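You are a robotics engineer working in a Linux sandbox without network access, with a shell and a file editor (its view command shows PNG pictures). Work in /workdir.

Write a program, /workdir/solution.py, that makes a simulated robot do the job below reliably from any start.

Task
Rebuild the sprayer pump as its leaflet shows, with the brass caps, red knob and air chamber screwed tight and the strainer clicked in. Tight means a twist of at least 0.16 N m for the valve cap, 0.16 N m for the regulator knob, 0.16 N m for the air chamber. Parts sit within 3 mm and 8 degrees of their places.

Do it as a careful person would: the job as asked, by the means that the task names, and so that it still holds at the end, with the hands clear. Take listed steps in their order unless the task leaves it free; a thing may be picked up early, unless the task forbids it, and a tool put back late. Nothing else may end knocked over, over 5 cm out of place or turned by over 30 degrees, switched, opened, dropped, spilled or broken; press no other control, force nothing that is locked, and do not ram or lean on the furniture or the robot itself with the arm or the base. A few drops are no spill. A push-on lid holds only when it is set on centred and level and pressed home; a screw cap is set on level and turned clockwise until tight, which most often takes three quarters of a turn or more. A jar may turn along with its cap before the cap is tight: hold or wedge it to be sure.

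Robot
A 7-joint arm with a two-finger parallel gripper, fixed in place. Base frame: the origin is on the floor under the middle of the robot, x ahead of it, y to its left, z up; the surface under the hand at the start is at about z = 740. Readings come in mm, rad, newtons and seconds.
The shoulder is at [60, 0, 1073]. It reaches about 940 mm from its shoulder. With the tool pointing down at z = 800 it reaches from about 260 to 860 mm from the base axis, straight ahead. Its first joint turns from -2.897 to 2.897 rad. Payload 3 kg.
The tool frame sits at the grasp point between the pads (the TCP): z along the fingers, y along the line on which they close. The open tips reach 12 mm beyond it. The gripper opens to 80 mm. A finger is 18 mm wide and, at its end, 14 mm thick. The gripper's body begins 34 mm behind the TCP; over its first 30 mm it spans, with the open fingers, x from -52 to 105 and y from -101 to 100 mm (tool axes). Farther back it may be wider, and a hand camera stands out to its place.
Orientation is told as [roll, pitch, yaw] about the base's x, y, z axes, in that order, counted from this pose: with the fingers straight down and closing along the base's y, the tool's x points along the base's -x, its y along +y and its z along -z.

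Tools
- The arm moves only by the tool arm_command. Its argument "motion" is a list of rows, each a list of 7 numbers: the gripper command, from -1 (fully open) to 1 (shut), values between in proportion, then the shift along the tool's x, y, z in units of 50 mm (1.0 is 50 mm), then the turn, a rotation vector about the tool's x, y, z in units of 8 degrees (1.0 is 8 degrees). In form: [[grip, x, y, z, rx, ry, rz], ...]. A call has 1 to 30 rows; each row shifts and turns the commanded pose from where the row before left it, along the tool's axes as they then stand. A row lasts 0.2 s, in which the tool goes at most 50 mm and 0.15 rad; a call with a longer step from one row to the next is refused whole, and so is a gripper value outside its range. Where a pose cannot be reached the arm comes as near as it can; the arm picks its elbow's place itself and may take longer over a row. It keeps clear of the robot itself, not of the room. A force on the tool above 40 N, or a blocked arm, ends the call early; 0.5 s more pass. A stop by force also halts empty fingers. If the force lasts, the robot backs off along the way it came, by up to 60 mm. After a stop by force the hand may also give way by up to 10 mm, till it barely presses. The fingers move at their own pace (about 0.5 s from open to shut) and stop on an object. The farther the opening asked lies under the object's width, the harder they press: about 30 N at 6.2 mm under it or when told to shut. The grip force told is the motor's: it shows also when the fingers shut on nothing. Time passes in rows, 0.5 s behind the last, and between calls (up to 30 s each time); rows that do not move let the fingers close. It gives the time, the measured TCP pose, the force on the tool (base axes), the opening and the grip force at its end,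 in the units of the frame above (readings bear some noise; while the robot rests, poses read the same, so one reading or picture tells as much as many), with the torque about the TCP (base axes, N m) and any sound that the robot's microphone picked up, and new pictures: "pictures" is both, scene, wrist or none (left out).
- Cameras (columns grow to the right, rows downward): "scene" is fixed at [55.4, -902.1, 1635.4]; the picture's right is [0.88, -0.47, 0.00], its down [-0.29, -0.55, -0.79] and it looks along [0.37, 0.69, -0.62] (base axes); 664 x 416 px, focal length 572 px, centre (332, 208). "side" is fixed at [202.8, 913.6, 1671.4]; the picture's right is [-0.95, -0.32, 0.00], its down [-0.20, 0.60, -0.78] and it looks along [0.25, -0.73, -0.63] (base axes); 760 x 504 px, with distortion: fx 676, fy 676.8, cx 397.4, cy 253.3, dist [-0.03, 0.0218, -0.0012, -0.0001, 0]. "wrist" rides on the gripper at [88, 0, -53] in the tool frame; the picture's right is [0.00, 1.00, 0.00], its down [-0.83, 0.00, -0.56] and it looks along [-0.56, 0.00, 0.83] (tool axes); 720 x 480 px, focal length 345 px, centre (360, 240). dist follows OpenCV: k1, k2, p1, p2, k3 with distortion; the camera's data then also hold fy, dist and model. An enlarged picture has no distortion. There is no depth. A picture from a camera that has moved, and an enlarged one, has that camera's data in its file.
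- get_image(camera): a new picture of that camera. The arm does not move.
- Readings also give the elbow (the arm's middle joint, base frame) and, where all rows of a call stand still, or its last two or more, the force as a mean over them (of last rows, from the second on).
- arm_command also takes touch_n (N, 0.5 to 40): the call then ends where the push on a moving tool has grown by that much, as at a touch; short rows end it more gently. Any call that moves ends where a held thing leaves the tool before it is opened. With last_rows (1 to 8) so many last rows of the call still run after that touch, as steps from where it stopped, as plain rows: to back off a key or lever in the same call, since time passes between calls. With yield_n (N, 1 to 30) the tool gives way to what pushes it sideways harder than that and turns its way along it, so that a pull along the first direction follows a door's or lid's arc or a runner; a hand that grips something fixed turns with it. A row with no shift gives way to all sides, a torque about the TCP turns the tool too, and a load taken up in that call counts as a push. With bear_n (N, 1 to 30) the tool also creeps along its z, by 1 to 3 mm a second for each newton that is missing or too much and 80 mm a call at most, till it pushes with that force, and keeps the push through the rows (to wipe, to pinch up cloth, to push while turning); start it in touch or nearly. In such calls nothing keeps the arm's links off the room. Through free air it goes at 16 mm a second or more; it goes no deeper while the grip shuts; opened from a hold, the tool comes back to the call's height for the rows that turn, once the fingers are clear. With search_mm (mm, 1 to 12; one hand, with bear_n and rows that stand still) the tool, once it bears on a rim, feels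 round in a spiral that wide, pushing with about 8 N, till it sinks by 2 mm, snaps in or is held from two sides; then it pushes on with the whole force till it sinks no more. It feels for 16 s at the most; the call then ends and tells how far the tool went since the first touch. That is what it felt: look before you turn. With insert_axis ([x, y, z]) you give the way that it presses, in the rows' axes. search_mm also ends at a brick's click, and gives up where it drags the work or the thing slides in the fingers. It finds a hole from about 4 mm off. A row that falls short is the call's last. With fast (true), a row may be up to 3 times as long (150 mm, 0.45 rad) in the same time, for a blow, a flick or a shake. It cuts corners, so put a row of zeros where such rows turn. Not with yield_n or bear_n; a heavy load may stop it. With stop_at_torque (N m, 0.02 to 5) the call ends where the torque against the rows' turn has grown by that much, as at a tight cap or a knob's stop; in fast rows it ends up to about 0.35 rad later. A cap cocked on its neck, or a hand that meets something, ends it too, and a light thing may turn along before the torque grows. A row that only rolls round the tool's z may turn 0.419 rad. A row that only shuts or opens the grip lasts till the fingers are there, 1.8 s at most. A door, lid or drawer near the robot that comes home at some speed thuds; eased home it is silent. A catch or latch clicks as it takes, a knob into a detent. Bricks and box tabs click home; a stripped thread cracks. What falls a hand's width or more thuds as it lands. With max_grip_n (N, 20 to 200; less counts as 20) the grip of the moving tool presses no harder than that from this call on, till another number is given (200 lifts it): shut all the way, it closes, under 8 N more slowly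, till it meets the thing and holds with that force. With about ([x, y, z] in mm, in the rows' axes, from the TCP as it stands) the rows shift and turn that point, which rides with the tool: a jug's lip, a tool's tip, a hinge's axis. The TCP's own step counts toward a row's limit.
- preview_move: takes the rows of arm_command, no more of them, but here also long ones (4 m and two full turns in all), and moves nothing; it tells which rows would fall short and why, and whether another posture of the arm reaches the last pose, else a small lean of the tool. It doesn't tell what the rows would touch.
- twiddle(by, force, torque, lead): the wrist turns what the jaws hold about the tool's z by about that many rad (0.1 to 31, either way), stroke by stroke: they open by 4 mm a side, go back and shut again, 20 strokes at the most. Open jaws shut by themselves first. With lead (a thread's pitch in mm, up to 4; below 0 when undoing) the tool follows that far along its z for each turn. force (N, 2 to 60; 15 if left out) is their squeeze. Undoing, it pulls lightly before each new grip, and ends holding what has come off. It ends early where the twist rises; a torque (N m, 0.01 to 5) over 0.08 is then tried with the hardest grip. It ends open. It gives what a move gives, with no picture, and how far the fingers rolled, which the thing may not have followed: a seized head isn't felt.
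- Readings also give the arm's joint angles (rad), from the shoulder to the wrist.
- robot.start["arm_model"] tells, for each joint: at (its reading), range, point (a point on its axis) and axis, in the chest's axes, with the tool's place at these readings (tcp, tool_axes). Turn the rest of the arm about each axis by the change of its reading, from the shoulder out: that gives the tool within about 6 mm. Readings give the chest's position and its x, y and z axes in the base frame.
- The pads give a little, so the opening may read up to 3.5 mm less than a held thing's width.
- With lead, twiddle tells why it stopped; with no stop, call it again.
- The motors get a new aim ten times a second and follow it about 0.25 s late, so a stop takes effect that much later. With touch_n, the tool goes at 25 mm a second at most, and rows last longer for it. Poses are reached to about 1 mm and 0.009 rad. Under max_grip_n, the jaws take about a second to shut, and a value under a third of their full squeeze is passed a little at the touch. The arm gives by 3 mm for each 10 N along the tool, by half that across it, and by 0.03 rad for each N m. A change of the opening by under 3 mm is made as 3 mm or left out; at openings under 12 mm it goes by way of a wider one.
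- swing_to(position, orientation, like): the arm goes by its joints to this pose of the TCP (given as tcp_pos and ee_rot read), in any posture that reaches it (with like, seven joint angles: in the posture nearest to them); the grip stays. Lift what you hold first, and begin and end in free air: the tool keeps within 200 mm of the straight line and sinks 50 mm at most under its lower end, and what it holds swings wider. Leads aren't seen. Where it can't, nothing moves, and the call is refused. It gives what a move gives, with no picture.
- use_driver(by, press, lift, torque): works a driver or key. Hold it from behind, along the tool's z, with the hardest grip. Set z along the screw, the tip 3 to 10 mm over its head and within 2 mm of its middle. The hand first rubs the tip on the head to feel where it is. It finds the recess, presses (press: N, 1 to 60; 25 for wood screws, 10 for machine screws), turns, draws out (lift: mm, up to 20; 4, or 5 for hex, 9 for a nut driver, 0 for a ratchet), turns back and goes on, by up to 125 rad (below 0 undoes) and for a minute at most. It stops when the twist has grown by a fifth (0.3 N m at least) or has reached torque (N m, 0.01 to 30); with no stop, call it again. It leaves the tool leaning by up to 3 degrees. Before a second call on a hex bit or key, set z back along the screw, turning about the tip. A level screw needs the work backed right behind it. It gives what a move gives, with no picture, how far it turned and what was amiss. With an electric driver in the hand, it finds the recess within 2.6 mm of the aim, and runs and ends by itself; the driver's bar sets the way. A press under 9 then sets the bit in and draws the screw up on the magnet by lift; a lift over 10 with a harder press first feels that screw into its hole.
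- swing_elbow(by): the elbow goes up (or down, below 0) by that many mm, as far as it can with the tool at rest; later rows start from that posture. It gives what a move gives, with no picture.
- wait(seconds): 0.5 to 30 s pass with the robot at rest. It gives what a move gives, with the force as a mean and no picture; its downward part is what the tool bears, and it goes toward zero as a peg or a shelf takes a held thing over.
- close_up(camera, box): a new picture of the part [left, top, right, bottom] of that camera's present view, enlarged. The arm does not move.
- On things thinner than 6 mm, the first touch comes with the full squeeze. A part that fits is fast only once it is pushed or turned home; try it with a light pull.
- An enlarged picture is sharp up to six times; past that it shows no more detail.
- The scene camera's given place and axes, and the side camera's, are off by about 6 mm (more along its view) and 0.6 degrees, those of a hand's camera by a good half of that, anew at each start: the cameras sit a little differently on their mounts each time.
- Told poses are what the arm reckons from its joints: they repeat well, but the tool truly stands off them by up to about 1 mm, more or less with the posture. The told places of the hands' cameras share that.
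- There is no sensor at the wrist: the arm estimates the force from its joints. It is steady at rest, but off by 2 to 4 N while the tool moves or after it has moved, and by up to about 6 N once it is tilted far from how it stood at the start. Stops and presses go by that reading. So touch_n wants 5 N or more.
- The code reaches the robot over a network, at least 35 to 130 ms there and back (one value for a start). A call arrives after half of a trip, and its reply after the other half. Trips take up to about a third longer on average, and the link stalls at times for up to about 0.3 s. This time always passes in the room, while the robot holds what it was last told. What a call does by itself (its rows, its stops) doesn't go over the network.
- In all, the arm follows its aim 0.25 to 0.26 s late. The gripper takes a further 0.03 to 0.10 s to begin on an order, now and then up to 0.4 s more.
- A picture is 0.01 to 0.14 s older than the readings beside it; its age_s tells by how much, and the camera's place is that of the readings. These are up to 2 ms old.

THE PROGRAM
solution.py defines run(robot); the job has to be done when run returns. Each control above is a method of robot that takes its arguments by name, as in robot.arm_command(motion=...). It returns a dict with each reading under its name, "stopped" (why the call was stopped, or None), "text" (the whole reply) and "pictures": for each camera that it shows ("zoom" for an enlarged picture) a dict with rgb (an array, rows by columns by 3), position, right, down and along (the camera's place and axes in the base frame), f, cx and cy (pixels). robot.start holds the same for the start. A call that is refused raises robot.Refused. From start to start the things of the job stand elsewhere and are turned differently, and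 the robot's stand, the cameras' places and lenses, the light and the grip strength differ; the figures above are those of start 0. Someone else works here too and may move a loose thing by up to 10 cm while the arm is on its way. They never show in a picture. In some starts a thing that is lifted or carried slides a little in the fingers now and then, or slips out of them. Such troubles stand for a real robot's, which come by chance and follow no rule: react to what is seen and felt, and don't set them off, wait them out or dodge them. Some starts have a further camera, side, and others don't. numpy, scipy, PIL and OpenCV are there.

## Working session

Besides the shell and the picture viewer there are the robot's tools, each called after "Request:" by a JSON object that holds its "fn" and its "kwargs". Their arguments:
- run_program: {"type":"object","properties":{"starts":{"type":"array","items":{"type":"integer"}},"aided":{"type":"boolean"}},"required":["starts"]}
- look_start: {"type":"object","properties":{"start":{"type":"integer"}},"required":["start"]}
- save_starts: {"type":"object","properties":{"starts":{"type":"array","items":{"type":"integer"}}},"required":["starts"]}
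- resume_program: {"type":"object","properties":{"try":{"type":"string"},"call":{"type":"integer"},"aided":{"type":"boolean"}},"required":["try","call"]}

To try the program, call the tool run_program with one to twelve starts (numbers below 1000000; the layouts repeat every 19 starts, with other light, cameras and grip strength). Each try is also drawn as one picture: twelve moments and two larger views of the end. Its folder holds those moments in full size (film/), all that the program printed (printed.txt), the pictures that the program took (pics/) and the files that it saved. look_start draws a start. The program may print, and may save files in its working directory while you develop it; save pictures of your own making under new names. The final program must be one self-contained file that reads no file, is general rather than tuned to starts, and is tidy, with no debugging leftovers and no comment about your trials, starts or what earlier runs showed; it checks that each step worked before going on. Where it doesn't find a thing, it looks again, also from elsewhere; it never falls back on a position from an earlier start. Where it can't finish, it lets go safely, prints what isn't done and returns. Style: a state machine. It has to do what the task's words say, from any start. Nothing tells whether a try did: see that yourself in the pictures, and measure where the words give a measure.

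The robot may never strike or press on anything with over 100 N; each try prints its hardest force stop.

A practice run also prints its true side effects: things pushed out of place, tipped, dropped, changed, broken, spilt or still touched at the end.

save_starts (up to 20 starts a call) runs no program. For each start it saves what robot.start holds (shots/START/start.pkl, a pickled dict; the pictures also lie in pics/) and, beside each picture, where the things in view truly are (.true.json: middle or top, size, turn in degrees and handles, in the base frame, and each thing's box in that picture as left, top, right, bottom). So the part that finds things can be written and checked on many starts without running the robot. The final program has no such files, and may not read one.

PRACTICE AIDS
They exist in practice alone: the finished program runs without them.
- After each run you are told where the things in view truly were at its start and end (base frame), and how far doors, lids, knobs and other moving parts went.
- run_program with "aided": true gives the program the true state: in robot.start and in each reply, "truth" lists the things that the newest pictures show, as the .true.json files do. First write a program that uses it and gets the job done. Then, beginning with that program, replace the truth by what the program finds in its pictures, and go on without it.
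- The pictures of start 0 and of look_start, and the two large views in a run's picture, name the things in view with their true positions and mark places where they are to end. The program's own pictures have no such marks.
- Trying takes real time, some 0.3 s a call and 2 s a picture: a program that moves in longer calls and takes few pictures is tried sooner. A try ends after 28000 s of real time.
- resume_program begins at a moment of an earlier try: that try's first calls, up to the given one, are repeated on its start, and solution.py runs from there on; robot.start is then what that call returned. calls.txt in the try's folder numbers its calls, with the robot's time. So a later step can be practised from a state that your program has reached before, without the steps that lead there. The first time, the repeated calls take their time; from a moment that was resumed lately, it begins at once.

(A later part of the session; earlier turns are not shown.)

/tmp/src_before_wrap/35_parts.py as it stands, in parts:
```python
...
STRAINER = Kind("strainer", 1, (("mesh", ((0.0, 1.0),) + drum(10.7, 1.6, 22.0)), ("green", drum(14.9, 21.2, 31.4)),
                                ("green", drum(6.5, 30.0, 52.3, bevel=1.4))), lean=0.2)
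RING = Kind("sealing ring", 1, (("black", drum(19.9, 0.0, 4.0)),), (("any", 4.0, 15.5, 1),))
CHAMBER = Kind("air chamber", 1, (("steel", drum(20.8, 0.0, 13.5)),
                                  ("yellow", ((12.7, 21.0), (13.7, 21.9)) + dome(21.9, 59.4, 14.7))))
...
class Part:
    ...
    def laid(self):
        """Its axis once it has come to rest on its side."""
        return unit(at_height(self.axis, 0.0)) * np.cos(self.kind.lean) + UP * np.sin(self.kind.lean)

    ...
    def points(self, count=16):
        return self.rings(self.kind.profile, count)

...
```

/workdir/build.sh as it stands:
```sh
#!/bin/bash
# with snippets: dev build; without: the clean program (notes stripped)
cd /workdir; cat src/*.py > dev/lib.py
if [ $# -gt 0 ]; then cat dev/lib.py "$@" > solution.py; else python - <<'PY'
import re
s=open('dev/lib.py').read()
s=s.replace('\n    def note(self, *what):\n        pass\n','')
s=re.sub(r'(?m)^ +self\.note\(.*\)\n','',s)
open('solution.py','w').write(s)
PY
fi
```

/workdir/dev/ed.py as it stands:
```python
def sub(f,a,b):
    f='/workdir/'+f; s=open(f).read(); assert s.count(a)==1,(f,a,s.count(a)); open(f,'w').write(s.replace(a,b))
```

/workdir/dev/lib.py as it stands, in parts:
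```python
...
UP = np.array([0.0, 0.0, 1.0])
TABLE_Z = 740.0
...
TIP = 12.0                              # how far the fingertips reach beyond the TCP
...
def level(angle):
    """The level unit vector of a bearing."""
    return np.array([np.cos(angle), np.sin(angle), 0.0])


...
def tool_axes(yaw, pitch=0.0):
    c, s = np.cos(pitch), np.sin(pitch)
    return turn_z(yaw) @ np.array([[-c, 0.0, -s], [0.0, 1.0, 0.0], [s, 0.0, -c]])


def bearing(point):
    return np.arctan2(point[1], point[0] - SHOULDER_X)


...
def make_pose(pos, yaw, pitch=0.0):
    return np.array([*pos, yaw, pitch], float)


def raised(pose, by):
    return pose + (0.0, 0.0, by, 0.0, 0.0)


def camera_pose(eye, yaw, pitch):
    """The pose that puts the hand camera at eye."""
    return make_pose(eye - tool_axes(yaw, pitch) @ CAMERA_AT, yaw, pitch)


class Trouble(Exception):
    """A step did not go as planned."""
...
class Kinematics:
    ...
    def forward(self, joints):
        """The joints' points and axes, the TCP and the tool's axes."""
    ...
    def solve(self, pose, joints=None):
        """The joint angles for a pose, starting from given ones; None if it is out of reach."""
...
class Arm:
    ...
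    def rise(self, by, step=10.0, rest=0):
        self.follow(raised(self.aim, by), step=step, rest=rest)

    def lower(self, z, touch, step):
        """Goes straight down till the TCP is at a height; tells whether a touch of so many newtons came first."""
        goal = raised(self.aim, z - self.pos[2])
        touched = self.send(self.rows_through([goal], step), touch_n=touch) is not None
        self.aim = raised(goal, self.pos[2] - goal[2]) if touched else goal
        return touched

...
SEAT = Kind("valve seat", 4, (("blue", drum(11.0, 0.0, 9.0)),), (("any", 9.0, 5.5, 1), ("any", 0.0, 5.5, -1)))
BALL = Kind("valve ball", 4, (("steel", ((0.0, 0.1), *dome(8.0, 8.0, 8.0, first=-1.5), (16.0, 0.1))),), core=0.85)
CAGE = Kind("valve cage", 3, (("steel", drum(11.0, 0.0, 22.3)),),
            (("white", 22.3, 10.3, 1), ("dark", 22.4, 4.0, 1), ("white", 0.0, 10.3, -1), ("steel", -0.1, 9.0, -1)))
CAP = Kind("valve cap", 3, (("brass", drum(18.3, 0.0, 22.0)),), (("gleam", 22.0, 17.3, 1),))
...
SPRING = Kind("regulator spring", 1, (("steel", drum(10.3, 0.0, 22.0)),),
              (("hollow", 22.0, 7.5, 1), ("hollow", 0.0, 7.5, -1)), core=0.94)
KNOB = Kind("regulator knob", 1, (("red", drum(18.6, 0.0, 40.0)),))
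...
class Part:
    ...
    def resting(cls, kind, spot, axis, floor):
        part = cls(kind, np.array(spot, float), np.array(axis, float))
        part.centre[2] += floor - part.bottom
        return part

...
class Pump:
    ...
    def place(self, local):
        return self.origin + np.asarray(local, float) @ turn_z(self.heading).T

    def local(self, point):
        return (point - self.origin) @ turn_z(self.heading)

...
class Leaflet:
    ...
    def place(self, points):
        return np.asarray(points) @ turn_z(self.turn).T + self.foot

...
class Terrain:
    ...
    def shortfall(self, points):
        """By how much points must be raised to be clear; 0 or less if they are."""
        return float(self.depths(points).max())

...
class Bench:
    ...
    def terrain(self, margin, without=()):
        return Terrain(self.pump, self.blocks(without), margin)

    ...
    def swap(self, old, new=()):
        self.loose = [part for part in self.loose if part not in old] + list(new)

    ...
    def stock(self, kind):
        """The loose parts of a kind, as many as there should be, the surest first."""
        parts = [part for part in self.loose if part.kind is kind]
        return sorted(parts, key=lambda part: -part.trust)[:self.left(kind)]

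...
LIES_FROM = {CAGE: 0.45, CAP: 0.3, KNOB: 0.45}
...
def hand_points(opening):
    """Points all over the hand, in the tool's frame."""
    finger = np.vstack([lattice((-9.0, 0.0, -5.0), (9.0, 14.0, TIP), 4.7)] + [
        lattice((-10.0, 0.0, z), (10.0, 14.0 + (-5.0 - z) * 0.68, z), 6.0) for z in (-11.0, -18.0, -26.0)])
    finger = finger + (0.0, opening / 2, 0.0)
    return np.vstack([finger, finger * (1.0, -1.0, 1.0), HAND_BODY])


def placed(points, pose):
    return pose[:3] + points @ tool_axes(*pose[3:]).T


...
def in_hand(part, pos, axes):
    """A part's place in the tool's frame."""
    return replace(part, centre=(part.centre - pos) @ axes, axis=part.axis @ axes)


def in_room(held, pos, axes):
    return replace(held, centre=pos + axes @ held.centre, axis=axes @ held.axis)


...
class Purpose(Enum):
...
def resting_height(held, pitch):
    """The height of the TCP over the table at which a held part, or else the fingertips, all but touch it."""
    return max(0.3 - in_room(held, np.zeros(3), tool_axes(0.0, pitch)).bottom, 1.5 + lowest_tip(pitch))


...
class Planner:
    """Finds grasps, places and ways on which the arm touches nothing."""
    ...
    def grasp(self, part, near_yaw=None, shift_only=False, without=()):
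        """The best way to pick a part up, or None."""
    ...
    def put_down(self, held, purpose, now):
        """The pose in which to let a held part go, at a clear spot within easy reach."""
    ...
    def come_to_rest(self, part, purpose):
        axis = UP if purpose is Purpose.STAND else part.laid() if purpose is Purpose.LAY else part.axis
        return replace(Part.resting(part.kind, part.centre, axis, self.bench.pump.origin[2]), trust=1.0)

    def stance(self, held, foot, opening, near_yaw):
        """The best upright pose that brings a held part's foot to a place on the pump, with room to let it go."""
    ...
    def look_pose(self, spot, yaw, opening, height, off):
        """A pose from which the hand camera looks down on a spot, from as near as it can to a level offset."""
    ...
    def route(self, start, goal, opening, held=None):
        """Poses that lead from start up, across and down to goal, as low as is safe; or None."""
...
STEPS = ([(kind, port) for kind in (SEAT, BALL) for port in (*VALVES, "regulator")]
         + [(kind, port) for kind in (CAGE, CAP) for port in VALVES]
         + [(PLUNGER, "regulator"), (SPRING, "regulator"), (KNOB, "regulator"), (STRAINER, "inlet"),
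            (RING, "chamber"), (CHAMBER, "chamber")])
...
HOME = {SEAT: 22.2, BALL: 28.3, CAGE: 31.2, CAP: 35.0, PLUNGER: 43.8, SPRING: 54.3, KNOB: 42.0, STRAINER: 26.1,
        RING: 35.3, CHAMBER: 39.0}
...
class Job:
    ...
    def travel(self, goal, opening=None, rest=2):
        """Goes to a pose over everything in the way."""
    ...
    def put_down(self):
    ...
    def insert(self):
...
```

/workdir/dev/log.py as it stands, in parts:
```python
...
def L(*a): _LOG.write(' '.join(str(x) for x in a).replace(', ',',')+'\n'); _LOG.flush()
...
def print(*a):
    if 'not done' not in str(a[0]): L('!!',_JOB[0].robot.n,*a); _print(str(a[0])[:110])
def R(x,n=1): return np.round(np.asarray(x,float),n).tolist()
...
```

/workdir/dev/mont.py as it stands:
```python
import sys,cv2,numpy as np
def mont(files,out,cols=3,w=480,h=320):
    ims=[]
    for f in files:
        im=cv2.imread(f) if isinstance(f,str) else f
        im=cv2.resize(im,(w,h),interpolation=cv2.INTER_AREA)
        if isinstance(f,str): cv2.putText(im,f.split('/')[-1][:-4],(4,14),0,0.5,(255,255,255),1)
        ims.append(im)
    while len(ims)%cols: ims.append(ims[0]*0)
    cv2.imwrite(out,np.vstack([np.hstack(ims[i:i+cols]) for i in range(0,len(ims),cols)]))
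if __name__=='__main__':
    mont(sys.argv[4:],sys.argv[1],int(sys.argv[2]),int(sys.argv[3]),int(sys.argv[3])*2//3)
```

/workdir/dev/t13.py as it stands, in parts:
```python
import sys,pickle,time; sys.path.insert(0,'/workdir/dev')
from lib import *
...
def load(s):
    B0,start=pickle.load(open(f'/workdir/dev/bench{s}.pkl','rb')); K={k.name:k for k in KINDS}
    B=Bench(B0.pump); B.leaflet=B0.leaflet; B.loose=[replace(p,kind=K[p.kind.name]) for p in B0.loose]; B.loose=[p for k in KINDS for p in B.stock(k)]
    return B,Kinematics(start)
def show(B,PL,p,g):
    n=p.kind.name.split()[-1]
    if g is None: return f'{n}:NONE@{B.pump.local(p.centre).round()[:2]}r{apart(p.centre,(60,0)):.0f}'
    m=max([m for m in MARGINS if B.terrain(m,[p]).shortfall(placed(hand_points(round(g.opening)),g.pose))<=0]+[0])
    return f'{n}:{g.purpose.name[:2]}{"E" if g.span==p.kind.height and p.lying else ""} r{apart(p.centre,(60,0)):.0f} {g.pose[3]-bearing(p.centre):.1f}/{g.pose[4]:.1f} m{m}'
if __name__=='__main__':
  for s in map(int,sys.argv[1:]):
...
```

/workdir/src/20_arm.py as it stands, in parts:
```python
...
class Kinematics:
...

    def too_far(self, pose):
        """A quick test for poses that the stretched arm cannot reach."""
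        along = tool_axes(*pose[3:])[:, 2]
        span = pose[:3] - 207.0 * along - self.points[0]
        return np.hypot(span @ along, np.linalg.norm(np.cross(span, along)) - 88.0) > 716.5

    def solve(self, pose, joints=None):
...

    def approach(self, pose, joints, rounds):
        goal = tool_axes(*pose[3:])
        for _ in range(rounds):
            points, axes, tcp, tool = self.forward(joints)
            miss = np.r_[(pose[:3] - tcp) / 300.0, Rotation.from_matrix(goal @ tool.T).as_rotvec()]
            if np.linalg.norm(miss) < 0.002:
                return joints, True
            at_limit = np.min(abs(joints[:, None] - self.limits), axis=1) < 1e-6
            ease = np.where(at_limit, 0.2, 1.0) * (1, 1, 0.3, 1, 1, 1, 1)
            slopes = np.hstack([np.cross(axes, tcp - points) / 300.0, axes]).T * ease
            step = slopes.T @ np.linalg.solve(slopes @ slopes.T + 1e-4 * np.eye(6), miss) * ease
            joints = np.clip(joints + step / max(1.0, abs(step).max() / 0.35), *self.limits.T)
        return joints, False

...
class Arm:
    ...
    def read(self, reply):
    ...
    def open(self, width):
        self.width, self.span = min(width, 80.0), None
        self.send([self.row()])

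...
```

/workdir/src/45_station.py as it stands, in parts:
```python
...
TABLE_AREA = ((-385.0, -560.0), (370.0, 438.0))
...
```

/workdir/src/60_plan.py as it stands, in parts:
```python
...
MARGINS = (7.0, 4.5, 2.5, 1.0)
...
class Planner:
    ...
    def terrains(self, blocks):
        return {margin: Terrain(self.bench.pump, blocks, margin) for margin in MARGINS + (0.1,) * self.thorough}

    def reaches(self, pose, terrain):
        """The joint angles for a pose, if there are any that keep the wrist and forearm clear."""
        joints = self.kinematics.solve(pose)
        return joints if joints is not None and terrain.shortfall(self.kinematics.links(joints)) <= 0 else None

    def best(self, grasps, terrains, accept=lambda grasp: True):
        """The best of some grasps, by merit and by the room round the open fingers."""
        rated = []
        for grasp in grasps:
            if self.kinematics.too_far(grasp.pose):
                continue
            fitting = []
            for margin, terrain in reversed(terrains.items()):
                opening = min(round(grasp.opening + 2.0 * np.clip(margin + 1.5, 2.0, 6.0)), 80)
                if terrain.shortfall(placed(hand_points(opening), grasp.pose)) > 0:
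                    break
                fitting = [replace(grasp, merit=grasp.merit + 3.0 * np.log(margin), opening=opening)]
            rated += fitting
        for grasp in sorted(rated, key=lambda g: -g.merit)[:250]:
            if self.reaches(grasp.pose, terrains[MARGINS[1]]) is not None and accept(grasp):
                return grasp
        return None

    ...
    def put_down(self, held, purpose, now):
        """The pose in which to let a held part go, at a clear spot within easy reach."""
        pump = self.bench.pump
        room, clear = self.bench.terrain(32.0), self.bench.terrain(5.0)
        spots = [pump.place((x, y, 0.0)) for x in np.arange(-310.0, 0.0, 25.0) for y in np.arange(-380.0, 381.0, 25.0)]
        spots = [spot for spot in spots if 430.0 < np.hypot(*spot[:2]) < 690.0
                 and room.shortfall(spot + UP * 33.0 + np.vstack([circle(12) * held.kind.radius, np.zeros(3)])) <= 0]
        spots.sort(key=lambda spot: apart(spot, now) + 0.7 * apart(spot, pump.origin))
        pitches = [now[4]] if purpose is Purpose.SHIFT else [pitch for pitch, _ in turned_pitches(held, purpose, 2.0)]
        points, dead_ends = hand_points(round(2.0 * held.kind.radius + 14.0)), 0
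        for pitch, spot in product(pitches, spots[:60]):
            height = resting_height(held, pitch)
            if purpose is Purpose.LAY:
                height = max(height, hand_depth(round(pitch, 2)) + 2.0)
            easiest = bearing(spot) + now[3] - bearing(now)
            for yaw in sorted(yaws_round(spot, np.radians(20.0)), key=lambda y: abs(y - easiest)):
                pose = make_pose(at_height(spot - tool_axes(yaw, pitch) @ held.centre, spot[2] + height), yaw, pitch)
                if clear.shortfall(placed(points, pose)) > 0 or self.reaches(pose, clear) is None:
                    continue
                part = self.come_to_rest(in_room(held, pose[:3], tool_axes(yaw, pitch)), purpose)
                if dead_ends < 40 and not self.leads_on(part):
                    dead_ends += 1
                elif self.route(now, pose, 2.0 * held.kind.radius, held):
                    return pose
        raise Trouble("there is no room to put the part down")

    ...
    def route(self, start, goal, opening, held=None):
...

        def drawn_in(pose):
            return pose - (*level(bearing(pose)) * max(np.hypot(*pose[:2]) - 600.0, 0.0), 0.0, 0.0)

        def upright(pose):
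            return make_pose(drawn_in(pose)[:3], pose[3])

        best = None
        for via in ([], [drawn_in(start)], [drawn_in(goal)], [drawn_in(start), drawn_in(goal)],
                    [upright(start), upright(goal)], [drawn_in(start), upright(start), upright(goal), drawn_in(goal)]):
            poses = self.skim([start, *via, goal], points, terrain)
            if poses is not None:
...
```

```bash
cd /workdir && ls dev/bench*.pkl | tr '\n' ' '; cat > dev/t41.py <<'E'
import sys; sys.path.insert(0,'/workdir/dev')
from t13 import *
B,K=load(13); PL=Planner(K,B)
print(B.pump.origin,B.pump.heading, K.limits.round(2).tolist(), TABLE_AREA)
B.loose=[p for p in B.loose if p.kind not in (SEAT,BALL,CAGE)]
for a in np.radians([0,45,90,135,180,225,270,315]):
    p=replace(Part.resting(CAGE,np.array([243.,-167,751]),level(a),740.0),trust=1.0); B.loose.append(p)
    g=PL.grasp(p); print(round(np.degrees(a)),show(B,PL,p,g), g and K.solve(g.pose).round(2))
    if g:
        look=PL.look_pose(p.centre,g.pose[3],60.0,180.0,np.zeros(3)); over=raised(g.pose,25)
        print('   look',look.round(1),K.solve(look).round(2),'route',PL.route(look,over,40) is not None, 'high', [K.solve(raised(g.pose,h)) is not None for h in (25,50,80,120)])
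    B.loose.pop()
E
timeout 500 python dev/t41.py; sed -n 1,60p src/45_station.py
```

```text
dev/bench0.pkl dev/bench1.pkl dev/bench10.pkl dev/bench11.pkl dev/bench12.pkl dev/bench13.pkl dev/bench14.pkl dev/bench15.pkl dev/bench16.pkl dev/bench17.pkl dev/bench18.pkl dev/bench2.pkl dev/bench3.pkl dev/bench4.pkl dev/bench5.pkl dev/bench6.pkl dev/bench7.pkl dev/bench8.pkl dev/bench9.pkl [ 461.93639324 -477.81042905  740.21375295] -0.784767795968769 [[-2.8, 2.8], [-1.67, 1.67], [-1.0, 1.0], [0.62, 2.98], [-1.4, 1.4], [-0.52, 3.06], [-3.59, 2.02]] ((-385.0, -560.0), (370.0, 438.0))
0 cage:ST r248 0.7/0.9 m7.0 [-0.6   0.43  0.08  2.59 -0.51  1.02 -0.03]
   look [ 3.114e+02 -1.670e+02  8.544e+02  0.000e+00  3.000e-01] [-0.56 -0.12  0.03  2.86 -0.24  0.68 -0.33] route True high [True, True, True, True]
45 cage:ST r248 1.5/0.9 m7.0 [-0.46  0.37  0.11  2.77 -1.15  0.94  0.01]
   look [ 2.732e+02 -1.368e+02  8.376e+02  8.000e-01  6.000e-01] [-0.27 -0.12 -0.07  2.96 -0.82  0.78 -0.39] route True high [True, True, True, True]
90 cage:SH r248 -0.8/0.1 m7.0 [-0.54  0.27  0.07  2.91  1.39  0.07 -0.29]
   look [ 2.430e+02 -2.354e+02  8.544e+02 -1.600e+00  3.000e-01] [-0.94 -0.14 -0.03  2.87  0.27  0.67  0.37] route False high [False, False, False, False]
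135 cage:SH r248 -0.0/0.3 m7.0 [-0.74  0.21  0.    2.94  0.05  0.29 -0.  ]
   look [ 2.914e+02 -2.154e+02  8.544e+02 -8.000e-01  3.000e-01] [-0.75 -0.07 -0.    2.79  0.01  0.73  0.02] route False high [True, False, False, False]
180 cage:SH r248 0.7/0.1 m7.0 [-0.92  0.27 -0.09  2.91 -1.34  0.06  0.33]
   look [ 3.114e+02 -1.670e+02  8.544e+02  0.000e+00  3.000e-01] [-0.56 -0.12  0.03  2.86 -0.24  0.68 -0.33] route False high [False, False, False, False]
225 cage:ST r248 -1.6/0.9 m7.0 [-1.04  0.37 -0.11  2.79  1.24  0.93 -0.03]
   look [ 2.935e+02 -2.131e+02  8.544e+02 -7.000e-01  3.000e-01] [-0.74 -0.07 -0.    2.79 -0.    0.73  0.  ] route True high [True, True, True, True]
270 cage:ST r248 -0.8/0.9 m7.0 [-0.89  0.43 -0.09  2.61  0.57  1.01  0.03]
   look [ 2.430e+02 -2.354e+02  8.544e+02 -1.600e+00  3.000e-01] [-0.94 -0.14 -0.03  2.87  0.27  0.67  0.37] route True high [True, True, True, True]
315 cage:ST r248 -0.0/0.9 m7.0 [-0.75  0.46 -0.01  2.53  0.03  1.06  0.  ]
   look [ 2.914e+02 -2.154e+02  8.544e+02 -8.000e-01  3.000e-01] [-0.75 -0.07 -0.    2.79  0.01  0.73  0.02] route True high [True, True, True, True]

# --------------------------------------------------------------------------------- the station

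@dataclass
class Block:
    """An upright prism with rounded corners that stands on the table; in the pump's frame."""
    middle: tuple
    half: tuple             # half length and width, without the rounding
    rounding: float
    top: float
    colours: tuple = ()     # the colours of parts that cannot be told from it
    turn: float = 0.0

    def points(self, margin=0.0):
        ring = circle(24) @ turn_z(np.pi / 24)
        ring = np.sign(ring) * (*self.half, 0.0) + ring * (self.rounding + margin)
        ring = ring @ turn_z(self.turn).T + (*self.middle, 0.0)
        return np.vstack([ring, ring + UP * self.top])

    def holds(self, spot, margin=0.0):
        return np.all(abs((spot[:2] - self.middle) @ turn_z(self.turn)[:2, :2]) < np.add(self.half, margin))


GREYS = ("steel", "white", "dark", "black", "mesh", "gleam", "hollow")
METALS = GREYS + ("brass", "yellow")
COLOURS = METALS + ("blue", "green", "red")
RED_PLATE = Block((0.0, 0.0), PLATE[:2], 0.0, PLATE[2], ("red",))
RING_BAR = Block((16.0, -175.0), (22.0, 8.5), 0.0, 15.0)
RACK = Block((-15.0, 237.0), (13.0, 88.0), 0.0, 12.0)
FIXTURES = [RED_PLATE, RING_BAR, RACK,
            Block((16.0, -175.0), (22.0, 22.0), 0.0, 4.0),              # the foot of the ring's stand
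            Block((0.0, 0.0), (45.0, 85.0), 4.0, 21.0, METALS),         # the pump's body
            Block((-34.0, -103.0), (1.0, 15.0), 8.0, 26.0, METALS)]     # its outlet
FIXTURES += [Block((x, 0.0), half, radius, top, METALS * (top > 25.0))  # its round pipes
             for x, half in ((-34.0, (0.0, 64.0)), (34.0, (0.0, 72.0)), (0.0, (34.0, 0.0)))
             for radius, top in ((8.5, 24.0), (6.5, 27.5))]
FIXTURES += [Block((x, y), (0.0, 0.0), 6.0, 10.0, GREYS) for x in (-52.0, 52.0) for y in (-101.0, 101.0)]
FIXTURES += [Block((x, y), (0.0, 0.0), radius, top, METALS) for x, y, rim in PORTS.values()
             for radius, top in ((20.0, 36.0), (NECK_RADIUS + 0.5, rim))]
TABLE_AREA = ((-385.0, -560.0), (370.0, 438.0))
# What stands at the neighbouring places of the bench, and the wall behind it.
OTHER_JOBS = [Block((10.0, -660.0), (105.0, 205.0), 0.0, 35.0, COLOURS),
              Block((270.0, -700.0), (120.0, 215.0), 0.0, 270.0, COLOURS),
              Block((0.0, 700.0), (400.0, 220.0), 0.0, 50.0), Block((0.0, 850.0), (400.0, 220.0), 0.0, 150.0),
              Block((270.0, 780.0), (120.0, 215.0), 0.0, 270.0), Block((875.0, 0.0), (500.0, 2000.0), 0.0, 2000.0)]


@dataclass
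class Leaflet:
    """The leaning leaflet and its prop; in the pump's frame."""
    foot: tuple = (152.0, 0.0, 0.0)     # the middle of its lower edge
    turn: float = 0.0
    SLOPE, LENGTH, HALF_WIDTH, DEPTH = 1.035, 305.0, 215.0, 200.0
    RISE = np.array([np.cos(SLOPE), 0.0, np.sin(SLOPE)])

    def place(self, points):
        return np.asarray(points) @ turn_z(self.turn).T + self.foot

    def points(self):
        return self.place([corner + (0.0, side * self.HALF_WIDTH, 0.0) for side in (1, -1)
```

```bash
cd /workdir && tail -75 runs/037_start89/calls.txt | cut -c1-170 | head -40; ls runs/037_start89/pics | tail -5
```

```text
716 1145.1 s get_image
717 1148.3 s arm_command
718 1148.4 s get_image
719 1152.0 s arm_command
720 1152.1 s get_image
721 1155.4 s arm_command
722 1155.5 s get_image
723 1156.9 s arm_command
724 1160.7 s arm_command
725 1160.8 s get_image
726 1164.5 s arm_command
727 1164.6 s get_image
728 1168.3 s arm_command
729 1168.4 s get_image
730 1169.5 s arm_command
731 1170.3 s arm_command
732 1171.9 s swing_to
733 1175.2 s arm_command
734 1176.4 s arm_command
735 1178.2 s arm_command
736 1183.1 s arm_command
737 1184.1 s arm_command
738 1185.1 s arm_command
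739 1186.0 s swing_to
740 1187.1 s arm_command
741 1189.7 s arm_command
742 1189.8 s get_image
743 1193.7 s arm_command
744 1193.8 s get_image
745 1194.7 s arm_command
746 1198.5 s arm_command
747 1198.6 s get_image
748 1202.1 s arm_command
749 1203.3 s arm_command
750 1203.4 s get_image
751 1205.0 s arm_command
752 1208.8 s arm_command
753 1208.9 s get_image
754 1212.8 s arm_command
755 1212.9 s get_image
844_wrist.png
846_wrist.json
846_wrist.png
848_wrist.json
848_wrist.png
```

```bash
cd /workdir && nproc && cat > dev/t42.py <<'E'
# whole handling chain, offline, for parts that lie anywhere on the table
import sys; sys.path.insert(0,'/workdir/dev')
from t13 import *
def chain(B,K,p,step):
    PL=Planner(K,B); pump=B.pump; log=[]
    now=camera_pose(pump.place((-200.,20,380)),pump.heading,0.38)
    for n in range(5):
        g=PL.grasp(p)
        if g is None:
            PL.thorough=True; g=PL.grasp(p)
        if g is None: return log+['NOGRASP']
        log.append(f'{g.purpose.name[:2]}{g.pose[3]-bearing(p.centre):.1f}/{g.pose[4]:.1f}')
        try: look=PL.look_pose(p.centre,g.pose[3],60.0,180.0,np.zeros(3))
        except Trouble: return log+['NOLOOK']
        easy=make_pose(level(bearing(look)) * 500.0 + UP * (TABLE_Z + 260.0), bearing(look))
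        if not PL.route(now,look,60) and not PL.route(easy,look,60): return log+['NOWAY-look']
        clear = B.terrain(4.0).shortfall(placed(hand_points(g.opening), g.pose))
        over=raised(g.pose,max(clear, p.points()[:, 2].max() - g.pose[2] + TIP + 6.0))
        if not PL.route(look,over,60):
            log.append('(withdraw)')
            if not PL.route(easy,over,60): return log+['NOWAY-over']
        if any(K.solve(raised(g.pose,h)) is None for h in (30,60,90,120)): log.append('(norise)')
        held=in_hand(p,g.pose[:3],tool_axes(*g.pose[3:])); B.swap([p]); now=raised(g.pose,12)
        if g.purpose is Purpose.FIT:
            rim=pump.rim(step[1])
            try: pose=PL.stance(held,rim,g.span+6,now[3])
            except Trouble: return log+['NOSTANCE']
            if not PL.route(now,raised(pose,20),g.span,held): return log+['NOWAY-port']
            return log
        try: pose=PL.put_down(held,g.purpose,now)
        except Trouble: return log+['NOROOM']
        p=PL.come_to_rest(in_room(held,pose[:3],tool_axes(*pose[3:])),g.purpose); B.swap([],[p]); now=raised(pose,40)
    return log+['LOOP']
if __name__=='__main__':
    seed,count,zone=int(sys.argv[1]),int(sys.argv[2]),sys.argv[3]; rng=np.random.default_rng(seed); bad=0
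    for i in range(count):
        s=int(rng.integers(19)); B,K=load(s); n=int(rng.integers(len(STEPS))); kind=STEPS[n][0]
        for k,port in STEPS[:n]:
            st=B.stock(k); B.swap(st[:1]); B.fitted.append(Part.resting(k,B.pump.rim(port),UP,B.pump.origin[2]+HOME[k]))
        B.swap(B.stock(kind)[:1])
        T=B.terrain(kind.height/2+4 if kind.height>2*kind.radius else kind.radius+4)
        while True:
            loc=np.array([rng.uniform(-400,-250),rng.uniform(-250,250),0]) if zone=='near' else np.array([rng.uniform(-400,150),rng.uniform(-520,430),0])
            c=B.pump.place(loc)
            if T.shortfall(c[None]+UP*2)<=0: break
        modes=['up']+(['lie','lie'] if kind not in (SEAT,BALL,RING) else [])+(['inv'] if kind in LIES_FROM else [])
        if kind in (STRAINER,CHAMBER): modes=['lie']
        mode=modes[int(rng.integers(len(modes)))]
        axis=UP if mode=='up' else -UP if mode=='inv' else level(rng.uniform(0,6.28))
        p=Part.resting(kind,c,axis,B.pump.origin[2])
        if mode=='lie': p=Part.resting(kind,c,p.laid(),B.pump.origin[2])
        p=replace(p,trust=1.0); B.swap([],[p])
        log=chain(B,K,p,STEPS[n]); fail=log[-1][:2] in('NO','LO'); bad+=fail
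        if fail or any(t[0]=='(' for t in log): print(s,kind.name.split()[-1],mode,loc[:2].round(),f'r{np.hypot(*c[:2]):.0f}',' '.join(log),flush=True)
    print('bad',bad,'of',count)
E
sed -n 60,142p src/35_parts.py; (time timeout 500 python dev/t42.py 1 40 near) 2>&1 | tail -45
```

```text
2

    @classmethod
    def resting(cls, kind, spot, axis, floor):
        part = cls(kind, np.array(spot, float), np.array(axis, float))
        part.centre[2] += floor - part.bottom
        return part

    def at(self, height):
        """The point of the axis at a height over the foot."""
        return self.centre + self.axis * (height - self.kind.height / 2)

    @property
    def bottom(self):
        heights, radii = self.kind.profile.T
        return self.at(0.0)[2] + np.min(heights * self.axis[2] - radii * np.hypot(*self.axis[:2]))

    @property
    def upright(self):
        return self.axis[2] > 0.9

    @property
    def lying(self):
        return abs(self.axis[2]) < 0.7

    @property
    def inverted(self):
        return self.axis[2] < -0.9

    def laid(self):
        """Its axis once it has come to rest on its side."""
        return unit(at_height(self.axis, 0.0)) * np.cos(self.kind.lean) + UP * np.sin(self.kind.lean)

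    def rings(self, profile, count=32):
        """Points round the axis, for each (height, radius) of a profile."""
        x, y, z = self.axis
        side = unit(np.array([-z, 0.0, x] if abs(z) > 0.7 else [y, -x, 0.0]))
        spokes = circle(count)[:, :2] @ [side, np.cross(self.axis, side)]
        return np.concatenate([self.at(height) + radius * spokes for height, radius in profile])

    def points(self, count=16):
        return self.rings(self.kind.profile, count)

    def coloured(self, profile, count):
        """Rings round as much of it as shows its colour, which is its upper part."""
        top = at_height(self.centre, 2.0 * self.centre[2] - self.bottom)
        return top + (self.rings(profile, count) - top) * self.kind.core

    def layers(self, eye):
        """The colours and points of its pieces and of the faces turned to an eye, farthest first."""
        eye_height = (eye - self.at(0.0)) @ self.axis
        layers = [((profile[0][0] + profile[-1][0]) / 2, colour, profile) for colour, profile in self.kind.pieces]
        layers += [(height, colour, [(height, radius)]) for colour, height, radius, side in self.kind.faces
                   if (eye_height - height) * side > 0]
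        layers.sort(key=lambda layer: -abs(layer[0] - eye_height))
        return [(colour, self.coloured(profile, 24)) for _, colour, profile in layers]

    def outline(self, view, spacing=1.0):
        """Points along its outline in a view, their outward normals there and their colours."""
        shells = [self.coloured(profile, 48) for _, profile in self.kind.pieces]
        shells = [points[hull(view.project(points))] for points in shells]
        borders = [view.project(points).astype(np.float32) for points in shells]
        found = []
        for (colour, _), loop, border in zip(self.kind.pieces, shells, borders):
            loop = np.vstack([loop, loop[:1]])
            run = np.r_[0.0, np.cumsum(np.linalg.norm(np.diff(view.project(loop), axis=0), axis=1))]
            stations = np.arange(0.0, run[-1], spacing * view.scale(self.centre))
            points = np.column_stack([np.interp(stations, run, column) for column in loop.T])
            pixels = view.project(points)
            free = [all(other is border or cv2.pointPolygonTest(other, tuple(pixel), False) < 0 for other in borders)
                    for pixel in pixels]
            found.append((points[free], outward(pixels)[free], colour))
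        return found


def hull(pixels):
    return cv2.convexHull(pixels.astype(np.float32), returnPoints=False)[:, 0]


def paint(canvas, pixels, value=1):
    """Fills the convex hull of pixels."""
    border = np.clip(pixels[hull(pixels)], -1e6, 1e6)
    cv2.fillConvexPoly(canvas, np.round(border * 16).astype(np.int32), value, shift=4)
    return canvas
8 cage inv [-257. -178.] r473 LA0.3/-0.4 (norise) ST-1.0/-0.4 (norise) FI0.1/0.0
18 ball up [-337.  164.] r332 FI-2.2/0.0 (withdraw) NOWAY-over
14 seat up [-332. -183.] r363 FI0.1/0.0 (withdraw) NOWAY-over
10 ball up [-323. -192.] r372 FI0.1/0.0 (norise)
8 seat up [-321.  -20.] r354 FI0.1/0.0 (withdraw) NOWAY-over
4 cap lie [-361.  170.] r354 ST0.0/0.1 (withdraw) NOWAY-over
9 chamber lie [-378.  160.] r291 SH0.9/0.0 (withdraw) NOWAY-over
5 cage up [-304.  153.] r365 FI0.1/0.0 (withdraw) NOWAY-over
2 ball up [-352.   96.] r313 FI-2.2/0.0 (withdraw) NOWAY-over
12 ball up [-337. -197.] r344 FI-2.2/0.0 (withdraw) NOWAY-over
6 cap lie [-343.  113.] r339 ST-0.8/-0.1 (withdraw) NOWAY-over
10 seat up [-389. -121.] r286 SH0.3/0.1 (withdraw) NOWAY-over
14 seat up [-337.   82.] r349 FI0.1/0.0 (withdraw) NOWAY-over
7 cap lie [-312.  170.] r406 ST0.4/-0.3 (norise) FI0.1/0.0
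10 ball up [-333.  -66.] r332 FI-2.2/0.0 (withdraw) NOWAY-over
2 seat up [-370. -108.] r341 FI-2.2/0.0 (withdraw) NOWAY-over
3 ball up [-353.   38.] r312 FI-2.2/0.0 (withdraw) NOWAY-over
bad 14 of 40

real	1m11.394s
user	1m10.986s
sys	0m0.592s
```

```bash
cd /workdir && cat dev/ed.py && grep -n "too_far" src/*.py dev/log.py | cut -c1-170 && cp -r src dev/src_037 && python - <<'E'
import sys; sys.path.insert(0,'dev')
from ed import sub
sub('src/20_arm.py','''    def too_far(self, pose):
        """A quick test for poses that the stretched arm cannot reach."""
        along = tool_axes(*pose[3:])[:, 2]
        span = pose[:3] - 207.0 * along - self.points[0]
        return np.hypot(span @ along, np.linalg.norm(np.cross(span, along)) - 88.0) > 716.5
''','''    def out_of_range(self, pose):
        """A quick test for poses beyond the stretched arm, or so near that the folded one could not rise from them."""
        along = tool_axes(*pose[3:])[:, 2]
        span = pose[:3] - 207.0 * along - self.points[0]
        return (np.hypot(span @ along, np.linalg.norm(np.cross(span, along)) - 88.0) > 716.5
                or np.hypot(*span[:2]) + 88.0 * along[2] < 235.0)
''')
import re
s=open('src/60_plan.py').read().replace('too_far','out_of_range'); open('src/60_plan.py','w').write(s)
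sub('src/60_plan.py','''                if clear.shortfall(placed(points, pose)) > 0 or self.reaches(pose, clear) is None:
                    continue
''','''                if (self.kinematics.out_of_range(pose) or clear.shortfall(placed(points, pose)) > 0
                        or self.reaches(pose, clear) is None):
                    continue
''')
sub('src/60_plan.py','''        def drawn_in(pose):
            return pose - (*level(bearing(pose)) * max(np.hypot(*pose[:2]) - 600.0, 0.0), 0.0, 0.0)

        def upright(pose):
            return make_pose(drawn_in(pose)[:3], pose[3])

        best = None
        for via in ([], [drawn_in(start)], [drawn_in(goal)], [drawn_in(start), drawn_in(goal)],
                    [upright(start), upright(goal)], [drawn_in(start), upright(start), upright(goal), drawn_in(goal)]):
''','''        def eased(pose):
            radius = np.hypot(*pose[:2])
            return pose + (*level(bearing(pose)) * (np.clip(radius, 450.0, 600.0) - radius), 0.0, 0.0)

        def upright(pose):
            return make_pose(eased(pose)[:3], pose[3])

        best = None
        for via in ([], [eased(start)], [eased(goal)], [eased(start), eased(goal)],
                    [upright(start), upright(goal)], [eased(start), upright(start), upright(goal), eased(goal)]):
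''')
E
./build.sh; (timeout 550 python dev/t42.py 1 80 near > /tmp/a.txt 2>&1 &  timeout 550 python dev/t42.py 2 100 all > /tmp/b.txt 2>&1; wait); cat /tmp/a.txt; echo; cat /tmp/b.txt
```

```text
def sub(f,a,b):
    f='/workdir/'+f; s=open(f).read(); assert s.count(a)==1,(f,a,s.count(a)); open(f,'w').write(s.replace(a,b))
src/20_arm.py:33:    def too_far(self, pose):
src/60_plan.py:122:            if self.kinematics.too_far(grasp.pose):
src/60_plan.py:188:            if self.kinematics.too_far(make_pose(part.centre - 15.0 * axes[:, 2], yaw, pitch)):
src/60_plan.py:302:                    and not self.kinematics.too_far(pose - (*back * 12.0, 0.0, 0.0))
8 cage inv [-257. -178.] r473 LA0.3/-0.4 (norise) ST-1.0/-0.4 (norise) FI0.1/0.0
9 chamber lie [-378.  160.] r291 SH0.9/0.6 ST0.8/-0.3 (withdraw) NOWAY-over
15 cap inv [-368.  166.] r314 LA0.1/0.9 ST-2.0/-0.4 (withdraw) NOWAY-over
6 cap lie [-343.  113.] r339 SH-0.8/0.3 ST-1.0/-0.4 (withdraw) NOWAY-over
11 cage lie [-354.  -52.] r406 ST-1.1/-0.4 (withdraw) NOWAY-over
18 strainer lie [-343.  -59.] r362 SH0.6/0.1 ST0.4/-0.3 (norise) FI0.1/0.0
0 chamber lie [-381. -139.] r378 ST1.2/-0.4 (norise) FI0.1/0.0
18 chamber lie [-257.  148.] r409 ST-2.2/1.1 (withdraw) NOWAY-over
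2 cap lie [-386.   50.] r278 SH-1.4/0.9 ST-1.3/-0.4 (withdraw) NOWAY-over
15 plunger lie [-302.   53.] r362 SH-0.4/0.2 ST-0.6/-0.3 (withdraw) NOWAY-over
bad 7 of 80

7 ball up [ 132. -478.] r1032 NOGRASP
3 cage inv [-392.  230.] r322 LA0.1/0.9 ST-2.0/-0.4 (withdraw) NOWAY-over
17 chamber lie [-312. -350.] r503 ST-0.3/-0.4 (norise) FI0.1/0.0
4 spring lie [-340. -112.] r461 ST0.4/-0.4 (norise) FI0.1/0.0
bad 2 of 100
```

```bash
cd /workdir && cat > dev/t43.py <<'E'
import sys; sys.path.insert(0,'/workdir/dev')
from t13 import *
B,K=load(13)
for j4 in (2.98,2.9,2.8):
    P=K.forward(np.array([0,0,0,j4,0,1,0]))[0]; print(j4,np.linalg.norm(P[5]-P[1]).round(), P[0].round(),P[1].round())
for yaw,p in ((0,0),(0.3,-0.4),(-1.0,-0.4),(-2.0,-0.4),(-2.2,1.1),(1.57,0.5),(1.57,0.9),(3.1,0.4)):
    print(yaw,p)
    for r in (340,380,420,460,500,540):
        row=[]
        for h in (20,60,120):
            pose=make_pose((r,0,740+h),yaw,p); j=K.solve(pose); row.append('      --       ' if j is None else str(j[3:6].round(2)))
        print('  ',r,K.out_of_range(pose),*row)
E
python dev/t43.py
```

```text
2.98 231.0 [  60.    0. 1073.] [  60.    0. 1073.]
2.9 257.0 [  60.    0. 1073.] [  60.    0. 1073.]
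2.8 289.0 [  60.    0. 1073.] [  60.    0. 1073.]
0 0
   340 True       --              --              --       
   380 True [ 2.91 -0.01 -0.04] [ 2.95 -0.    0.1 ] [ 2.98 -0.    0.35]
   420 False [ 2.79 -0.    0.04] [ 2.83 -0.    0.16] [ 2.85 -0.    0.37]
   460 False [ 2.67 -0.    0.11] [ 2.71 -0.    0.22] [ 2.73 -0.    0.4 ]
   500 False [ 2.55 -0.    0.18] [ 2.58 -0.    0.28] [ 2.6  -0.    0.44]
   540 False [ 2.42 -0.    0.25] [ 2.45 -0.    0.34] [ 2.47 -0.    0.49]
0.3 -0.4
   340 True       --              --              --       
   380 True       --              --              --       
   420 True       --              --        [ 2.93 -1.08 -0.34]
   460 False       --        [ 2.81  0.68 -0.48]       --       
   500 False [ 2.69 -0.25 -0.45] [ 2.65  0.93 -0.44]       --       
   540 False [ 2.59 -0.07 -0.35] [ 2.45  1.25 -0.44] [2.53 1.31 0.05]
-1.0 -0.4
   340 True       --              --              --       
   380 True [ 2.94 -0.48 -0.31]       --              --       
   420 False [ 2.81 -0.68 -0.24]       --              --       
   460 False [ 2.68 -0.81 -0.14]       --              --       
   500 False [ 2.56 -0.86 -0.04] [ 2.59 -0.97  0.11] [ 2.62 -1.06  0.39]
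   540 False [ 2.43 -0.93  0.07] [ 2.46 -1.02  0.22] [ 2.51 -0.98  0.41]
-2.0 -0.4
   340 False [2.89 0.41 0.27]       --              --       
   380 False [2.78 0.35 0.33]       --              --       
   420 False [2.66 0.31 0.39]       --              --       
   460 False [2.54 0.28 0.45] [2.57 0.24 0.54]       --       
   500 False [2.41 0.25 0.51] [2.44 0.22 0.59]       --       
   540 False [2.28 0.23 0.57] [2.31 0.2  0.65]       --       
-2.2 1.1
   340 True [2.84 1.4  0.41]       --              --       
   380 True [2.75 1.4  0.31]       --              --       
   420 False       --              --              --       
   460 False       --              --              --       
   500 False       --              --              --       
   540 False [2.37 1.4  0.32]       --              --       
1.57 0.5
   340 True [ 2.82 -1.37  0.54] [ 2.9  -1.15  0.55]       --       
   380 False [ 2.72 -1.3   0.57] [ 2.8  -1.11  0.57] [ 2.87 -0.85  0.67]
   420 False [ 2.63 -1.2   0.56] [ 2.69 -1.07  0.6 ] [ 2.75 -0.85  0.68]
   460 False [ 2.53 -1.1   0.56] [ 2.58 -1.01  0.62] [ 2.63 -0.84  0.7 ]
   500 False [ 2.42 -1.01  0.57] [ 2.46 -0.95  0.64] [ 2.5  -0.81  0.73]
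   540 False [ 2.3  -0.92  0.6 ] [ 2.34 -0.88  0.67] [ 2.38 -0.78  0.76]
1.57 0.9
   340 False [ 2.71 -1.21  0.98] [ 2.78 -1.1   0.98] [ 2.85 -0.96  1.06]
   380 False [ 2.61 -1.2   1.  ] [ 2.67 -1.12  1.02] [ 2.74 -0.99  1.07]
   420 False [ 2.51 -1.17  1.  ] [ 2.57 -1.12  1.03] [ 2.63 -1.01  1.09]
   460 False [ 2.41 -1.14  0.99] [ 2.46 -1.11  1.04] [ 2.51 -1.02  1.1 ]
   500 False [ 2.3  -1.1   0.99] [ 2.34 -1.09  1.05] [ 2.39 -1.02  1.11]
   540 False [ 2.18 -1.06  1.  ] [ 2.22 -1.06  1.06] [ 2.27 -1.02  1.13]
3.1 0.4
   340 True       --              --              --       
   380 True       --              --              --       
   420 True       --              --              --       
   460 False       --        [ 2.87  0.07 -0.46] [ 2.93  0.16 -0.25]
   500 False [ 2.71  0.03 -0.48] [ 2.75 -0.25 -0.39] [ 2.81  0.16 -0.2 ]
   540 False [ 2.59  0.02 -0.4 ] [ 2.64 -0.16 -0.31] [ 2.69  0.09 -0.14]
```

```bash
cd /workdir && python - <<'E'
import sys; sys.path.insert(0,'dev')
from ed import sub
sub('src/20_arm.py','''    def approach(self, pose, joints, rounds):''','''    def rises_from(self, pose):
        """Whether the tool can go straight up from a pose, as far as it must to travel."""
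        return all(self.solve(raised(pose, by)) is not None for by in (45.0, 90.0))

    def approach(self, pose, joints, rounds):''')
sub('src/60_plan.py','''            if self.reaches(grasp.pose, terrains[MARGINS[1]]) is not None and accept(grasp):
''','''            if (self.reaches(grasp.pose, terrains[MARGINS[1]]) is not None and self.kinematics.rises_from(grasp.pose)
                    and accept(grasp)):
''')
E
./build.sh; (timeout 550 python dev/t42.py 1 100 near > /tmp/a.txt 2>&1 &  timeout 550 python dev/t42.py 2 130 all > /tmp/b.txt 2>&1; wait); cat /tmp/a.txt; echo; cat /tmp/b.txt
```

```text
8 cage inv [-257. -178.] r473 LA0.8/-0.4 (norise) ST-1.0/-0.2 FI0.1/0.0
9 chamber lie [-378.  160.] r291 SH0.9/0.6 ST1.1/-0.4 (norise) FI0.1/0.0
11 cage lie [-354.  -52.] r406 ST-1.1/-0.3 (norise) FI0.1/0.0
18 strainer lie [-343.  -59.] r362 SH0.6/0.1 ST0.4/-0.3 (norise) FI0.1/0.0
0 chamber lie [-381. -139.] r378 ST1.2/-0.4 (norise) FI0.1/0.0
18 chamber lie [-257.  148.] r409 SH1.0/0.0 ST1.1/-0.4 (norise) FI0.1/0.0
15 plunger lie [-302.   53.] r362 SH-0.4/0.2 ST-1.0/-0.3 (norise) FI0.1/0.0
18 spring lie [-390. -167.] r388 ST1.2/-0.4 (norise) FI0.1/0.0
6 cage lie [-319. -143.] r376 SH-0.9/0.1 ST-1.0/-0.3 (norise) FI0.1/0.0
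14 ring up [-323.  -98.] r347 NOGRASP
bad 1 of 100

7 ball up [ 132. -478.] r1032 NOGRASP
7 strainer lie [-159.   73.] r556 ST-2.3/-0.2 (norise) FI0.1/0.0
4 cage up [ 101. -413.] r995 NOGRASP
bad 2 of 130
```

```bash
cd /workdir; mkdir -p /tmp/old && cat dev/src_037/*.py > /tmp/old/lib.py && sed 's#/workdir/dev'"'"')#/tmp/old'"'"')#' dev/t13.py > /tmp/old/t13.py && (timeout 570 python dev/t13.py $(seq 0 18) > /tmp/a.txt 2>&1 & (cd /tmp/old; timeout 570 python t13.py $(seq 0 18) > /tmp/b.txt 2>&1); wait); cut -c1-330 /tmp/a.txt; diff <(cut -d' ' -f1,3- /tmp/a.txt) <(cut -d' ' -f1,3- /tmp/b.txt) | cut -c1-300
```

```text
0 5s seat:FI r690 0.1/0.0 m1.0
1 4s 
2 3s 
3 5s seat:FI r686 -0.1/0.0 m1.0 | ball:FI r775 -0.6/0.0 m1.0 | cap:NONE@[ 195. -248.]r856 bl []
4 4s ball:FI r728 1.5/0.0 m1.0 | chamber:SHE r882 2.7/0.7 m7.0
5 5s chamber:SHE r893 3.2/0.8 m7.0
6 8s ball:NONE@[158.  51.]r763 bl ['spring:SH r719 0.1/0.0 m7.0']
7 12s 
8 5s 
9 4s strainer:ST r540 -1.0/-0.1 m1.0
10 5s seat:FI r686 -0.1/0.0 m1.0
11 6s 
12 3s cap:SH r871 -2.4/0.9 m7.0 | spring:FI r641 1.3/0.0 m1.0
13 7s 
14 6s 
15 5s ball:NONE@[157.  12.]r763 bl ['chamber:SHE r721 0.1/0.0 m7.0'] | chamber:SHE r721 0.1/0.1 m7.0
16 4s ball:FI r688 -2.0/0.0 m1.0
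17 7s 
18 6s 
```

```bash
cd /workdir && cat dev/res.py | cut -c1-220; cat dev/rp.py | cut -c1-200; grep -n "swing_to" runs/037_start89/calls.txt | tail -32 | tr '\n' ';' | cut -c1-900; head -3 runs/037_start89/calls.txt; ls shots | head -30 | tr '\n' ' '
```

```text
# resume snippet: rebuilds robot.start, finds the pump, then CHECKs the port where a seat is wedged
def run(robot):
    import glob
    rep=robot.wait(seconds=0.5)
    st=pickle.load(open('/workdir/shots/0/start.pkl','rb'))
    robot.arm_command(motion=[[-0.5,0,0,-0.5,0,0,0]]*6)
    rep=robot.arm_command(motion=[[-1,0,0,0,0,0,0]]*2,pictures='both')
    spy=Spy(robot); spy.start={**st,**robot.start,**rep}
    job=_JOB[0]=Job(spy); job.setbacks=3
    def choose():
        if getattr(job,'once',0): return State.LEAVE
        job.once=1
        job.hover((-10.0,0.0,290.0),0.0,0.3); job.picture()
        T=[t for t in spy.truth if t['name']=='valve seat' and t['centre'][2]>772]
        L('wedged',T)
        port=min(PORTS,key=lambda p:apart(job.bench.pump.rim(p),T[0]['centre']))
        job.todo=[(SEAT,port)]; job.part=job.fitted_part(); return State.CHECK
    job.choose=choose; job.survey=lambda: State.CHOOSE
    try: job.run()
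    except Exception: L(traceback.format_exc()); _print(traceback.format_exc()[-400:])
    L('END',len(job.todo))
    pickle.dump(dict(rec=_REC,pump=job.bench and (job.bench.pump.origin,job.bench.pump.heading)),open('rec.pkl','wb'))
"""helpers: pictures of a run"""
import sys,pickle,json,glob,cv2,numpy as np; sys.path.insert(0,'/workdir/dev')
from lib import *
from mont import mont
class Run:
    def __init__(s,name):
        s.d=f'/workdir/runs/{name}'; s.D=pickle.load(open(s.d+'/rec.pkl','rb')); r=s.D['rec'][0]
        s.mount,s.cast=r['mount'],r['cast']; s.bench=Bench(Pump(*s.D['pump']),Leaflet(*s.D['leaflet']))
        s.files=sorted(glob.glob(s.d+'/pics/*.png'),key=lambda f:int(f.split('/')[-1].split('_')[0]))
    def view(s,f):
        j=json.load(open(f[:-4]+'.json')); j={k:np.array(v) if isinstance(v,list) else v for k,v in j.items()}
        j['rgb']=cv2.imread(f)[...,::-1]; return View(j,s.mount,s.cast)
def draw(im,v,p,c=(0,255,0)):
    for pts,_,_ in p.outline(v):
        for x in v.project(pts): cv2.circle(im,tuple(int(a) for a in x),1,c,-1)
    return im
def bgr(v): return np.ascontiguousarray(v.rgb[...,::-1]).astype(np.uint8)
34:34 62.6 s swing_to;68:68 109.5 s swing_to;182:182 264.7 s swing_to;258:258 395.7 s swing_to;290:290 440.5 s swing_to;318:318 480.6 s swing_to;321:321 492.4 s swing_to;340:340 520.4 s swing_to;409:409 634.7 s swing_to;412:412 642.3 s swing_to;416:416 646.1 s swing_to;419:419 648.8 s swing_to;428:428 661.5 s swing_to;431:431 664.1 s swing_to;440:440 677.7 s swing_to;443:443 680.6 s swing_to;452:452 695.5 s swing_to;455:455 699.1 s swing_to;468:468 725.3 s swing_to;471:471 727.9 s swing_to;512:512 797.8 s swing_to;515:515 800.6 s swing_to;528:528 826.7 s swing_to;531:531 829.3 s swing_to;573:573 900.4 s swing_to;576:576 903.1 s swing_to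;589:589 929.4 s swing_to;592:592 932.0 s swing_to;673:673 1070.1 s swing_to;680:680 1084.1 s swing_to;732:732 1171.9 s swing_to;739:739 1186.0 s swing_to;
1 0.9 s arm_command
2 1.7 s swing_to
3 6.8 s arm_command
0 1 10 11 12 13 14 15 16 17 18 2 3 4 5 6 7 8 9 
```

```bash
cd /workdir && cat > dev/near.py <<'E'

# ---- test: leave some parts near the base
def setup(job):
    rng=np.random.default_rng(job.seed); insert=job.insert; done=set()
    def f():
        key=job.todo[0]; arm=job.arm
        if key not in done and key in [(SEAT,'valve 2'),(BALL,'valve 2'),(CAGE,'valve 1'),(CAGE,'valve 3'),(CAP,'valve 2'),(SPRING,'regulator'),(KNOB,'regulator')]:
            done.add(key); pump=job.bench.pump
            for _ in range(60):
                spot=pump.place((rng.uniform(-375,-310),rng.uniform(-150,150),0)); pitch=rng.uniform(0.3,1.0)
                yaw=bearing(spot)+rng.uniform(-1.2,1.2); pose=make_pose(spot+UP*(resting_height(job.held,pitch)+2),yaw,pitch)
                if np.hypot(*spot[:2])<365 and not job.kinematics.out_of_range(pose) and job.planner.route(arm.aim,raised(pose,10),50,job.held): break
            job.travel(raised(pose,10)); arm.lower(pose[2],6.0,3.0); arm.open(arm.opening+14); arm.rise(50)
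            L(f'INJECT #{job.robot.n}',key[0].name,R(pump.local(arm.pos),0),f'r{np.hypot(*spot[:2]):.0f}')
            raise Trouble('the part has slipped out of the fingers')
        return insert()
    job.insert=f
E
./build.sh dev/log.py dev/near.py
```

```text
(no output)
```

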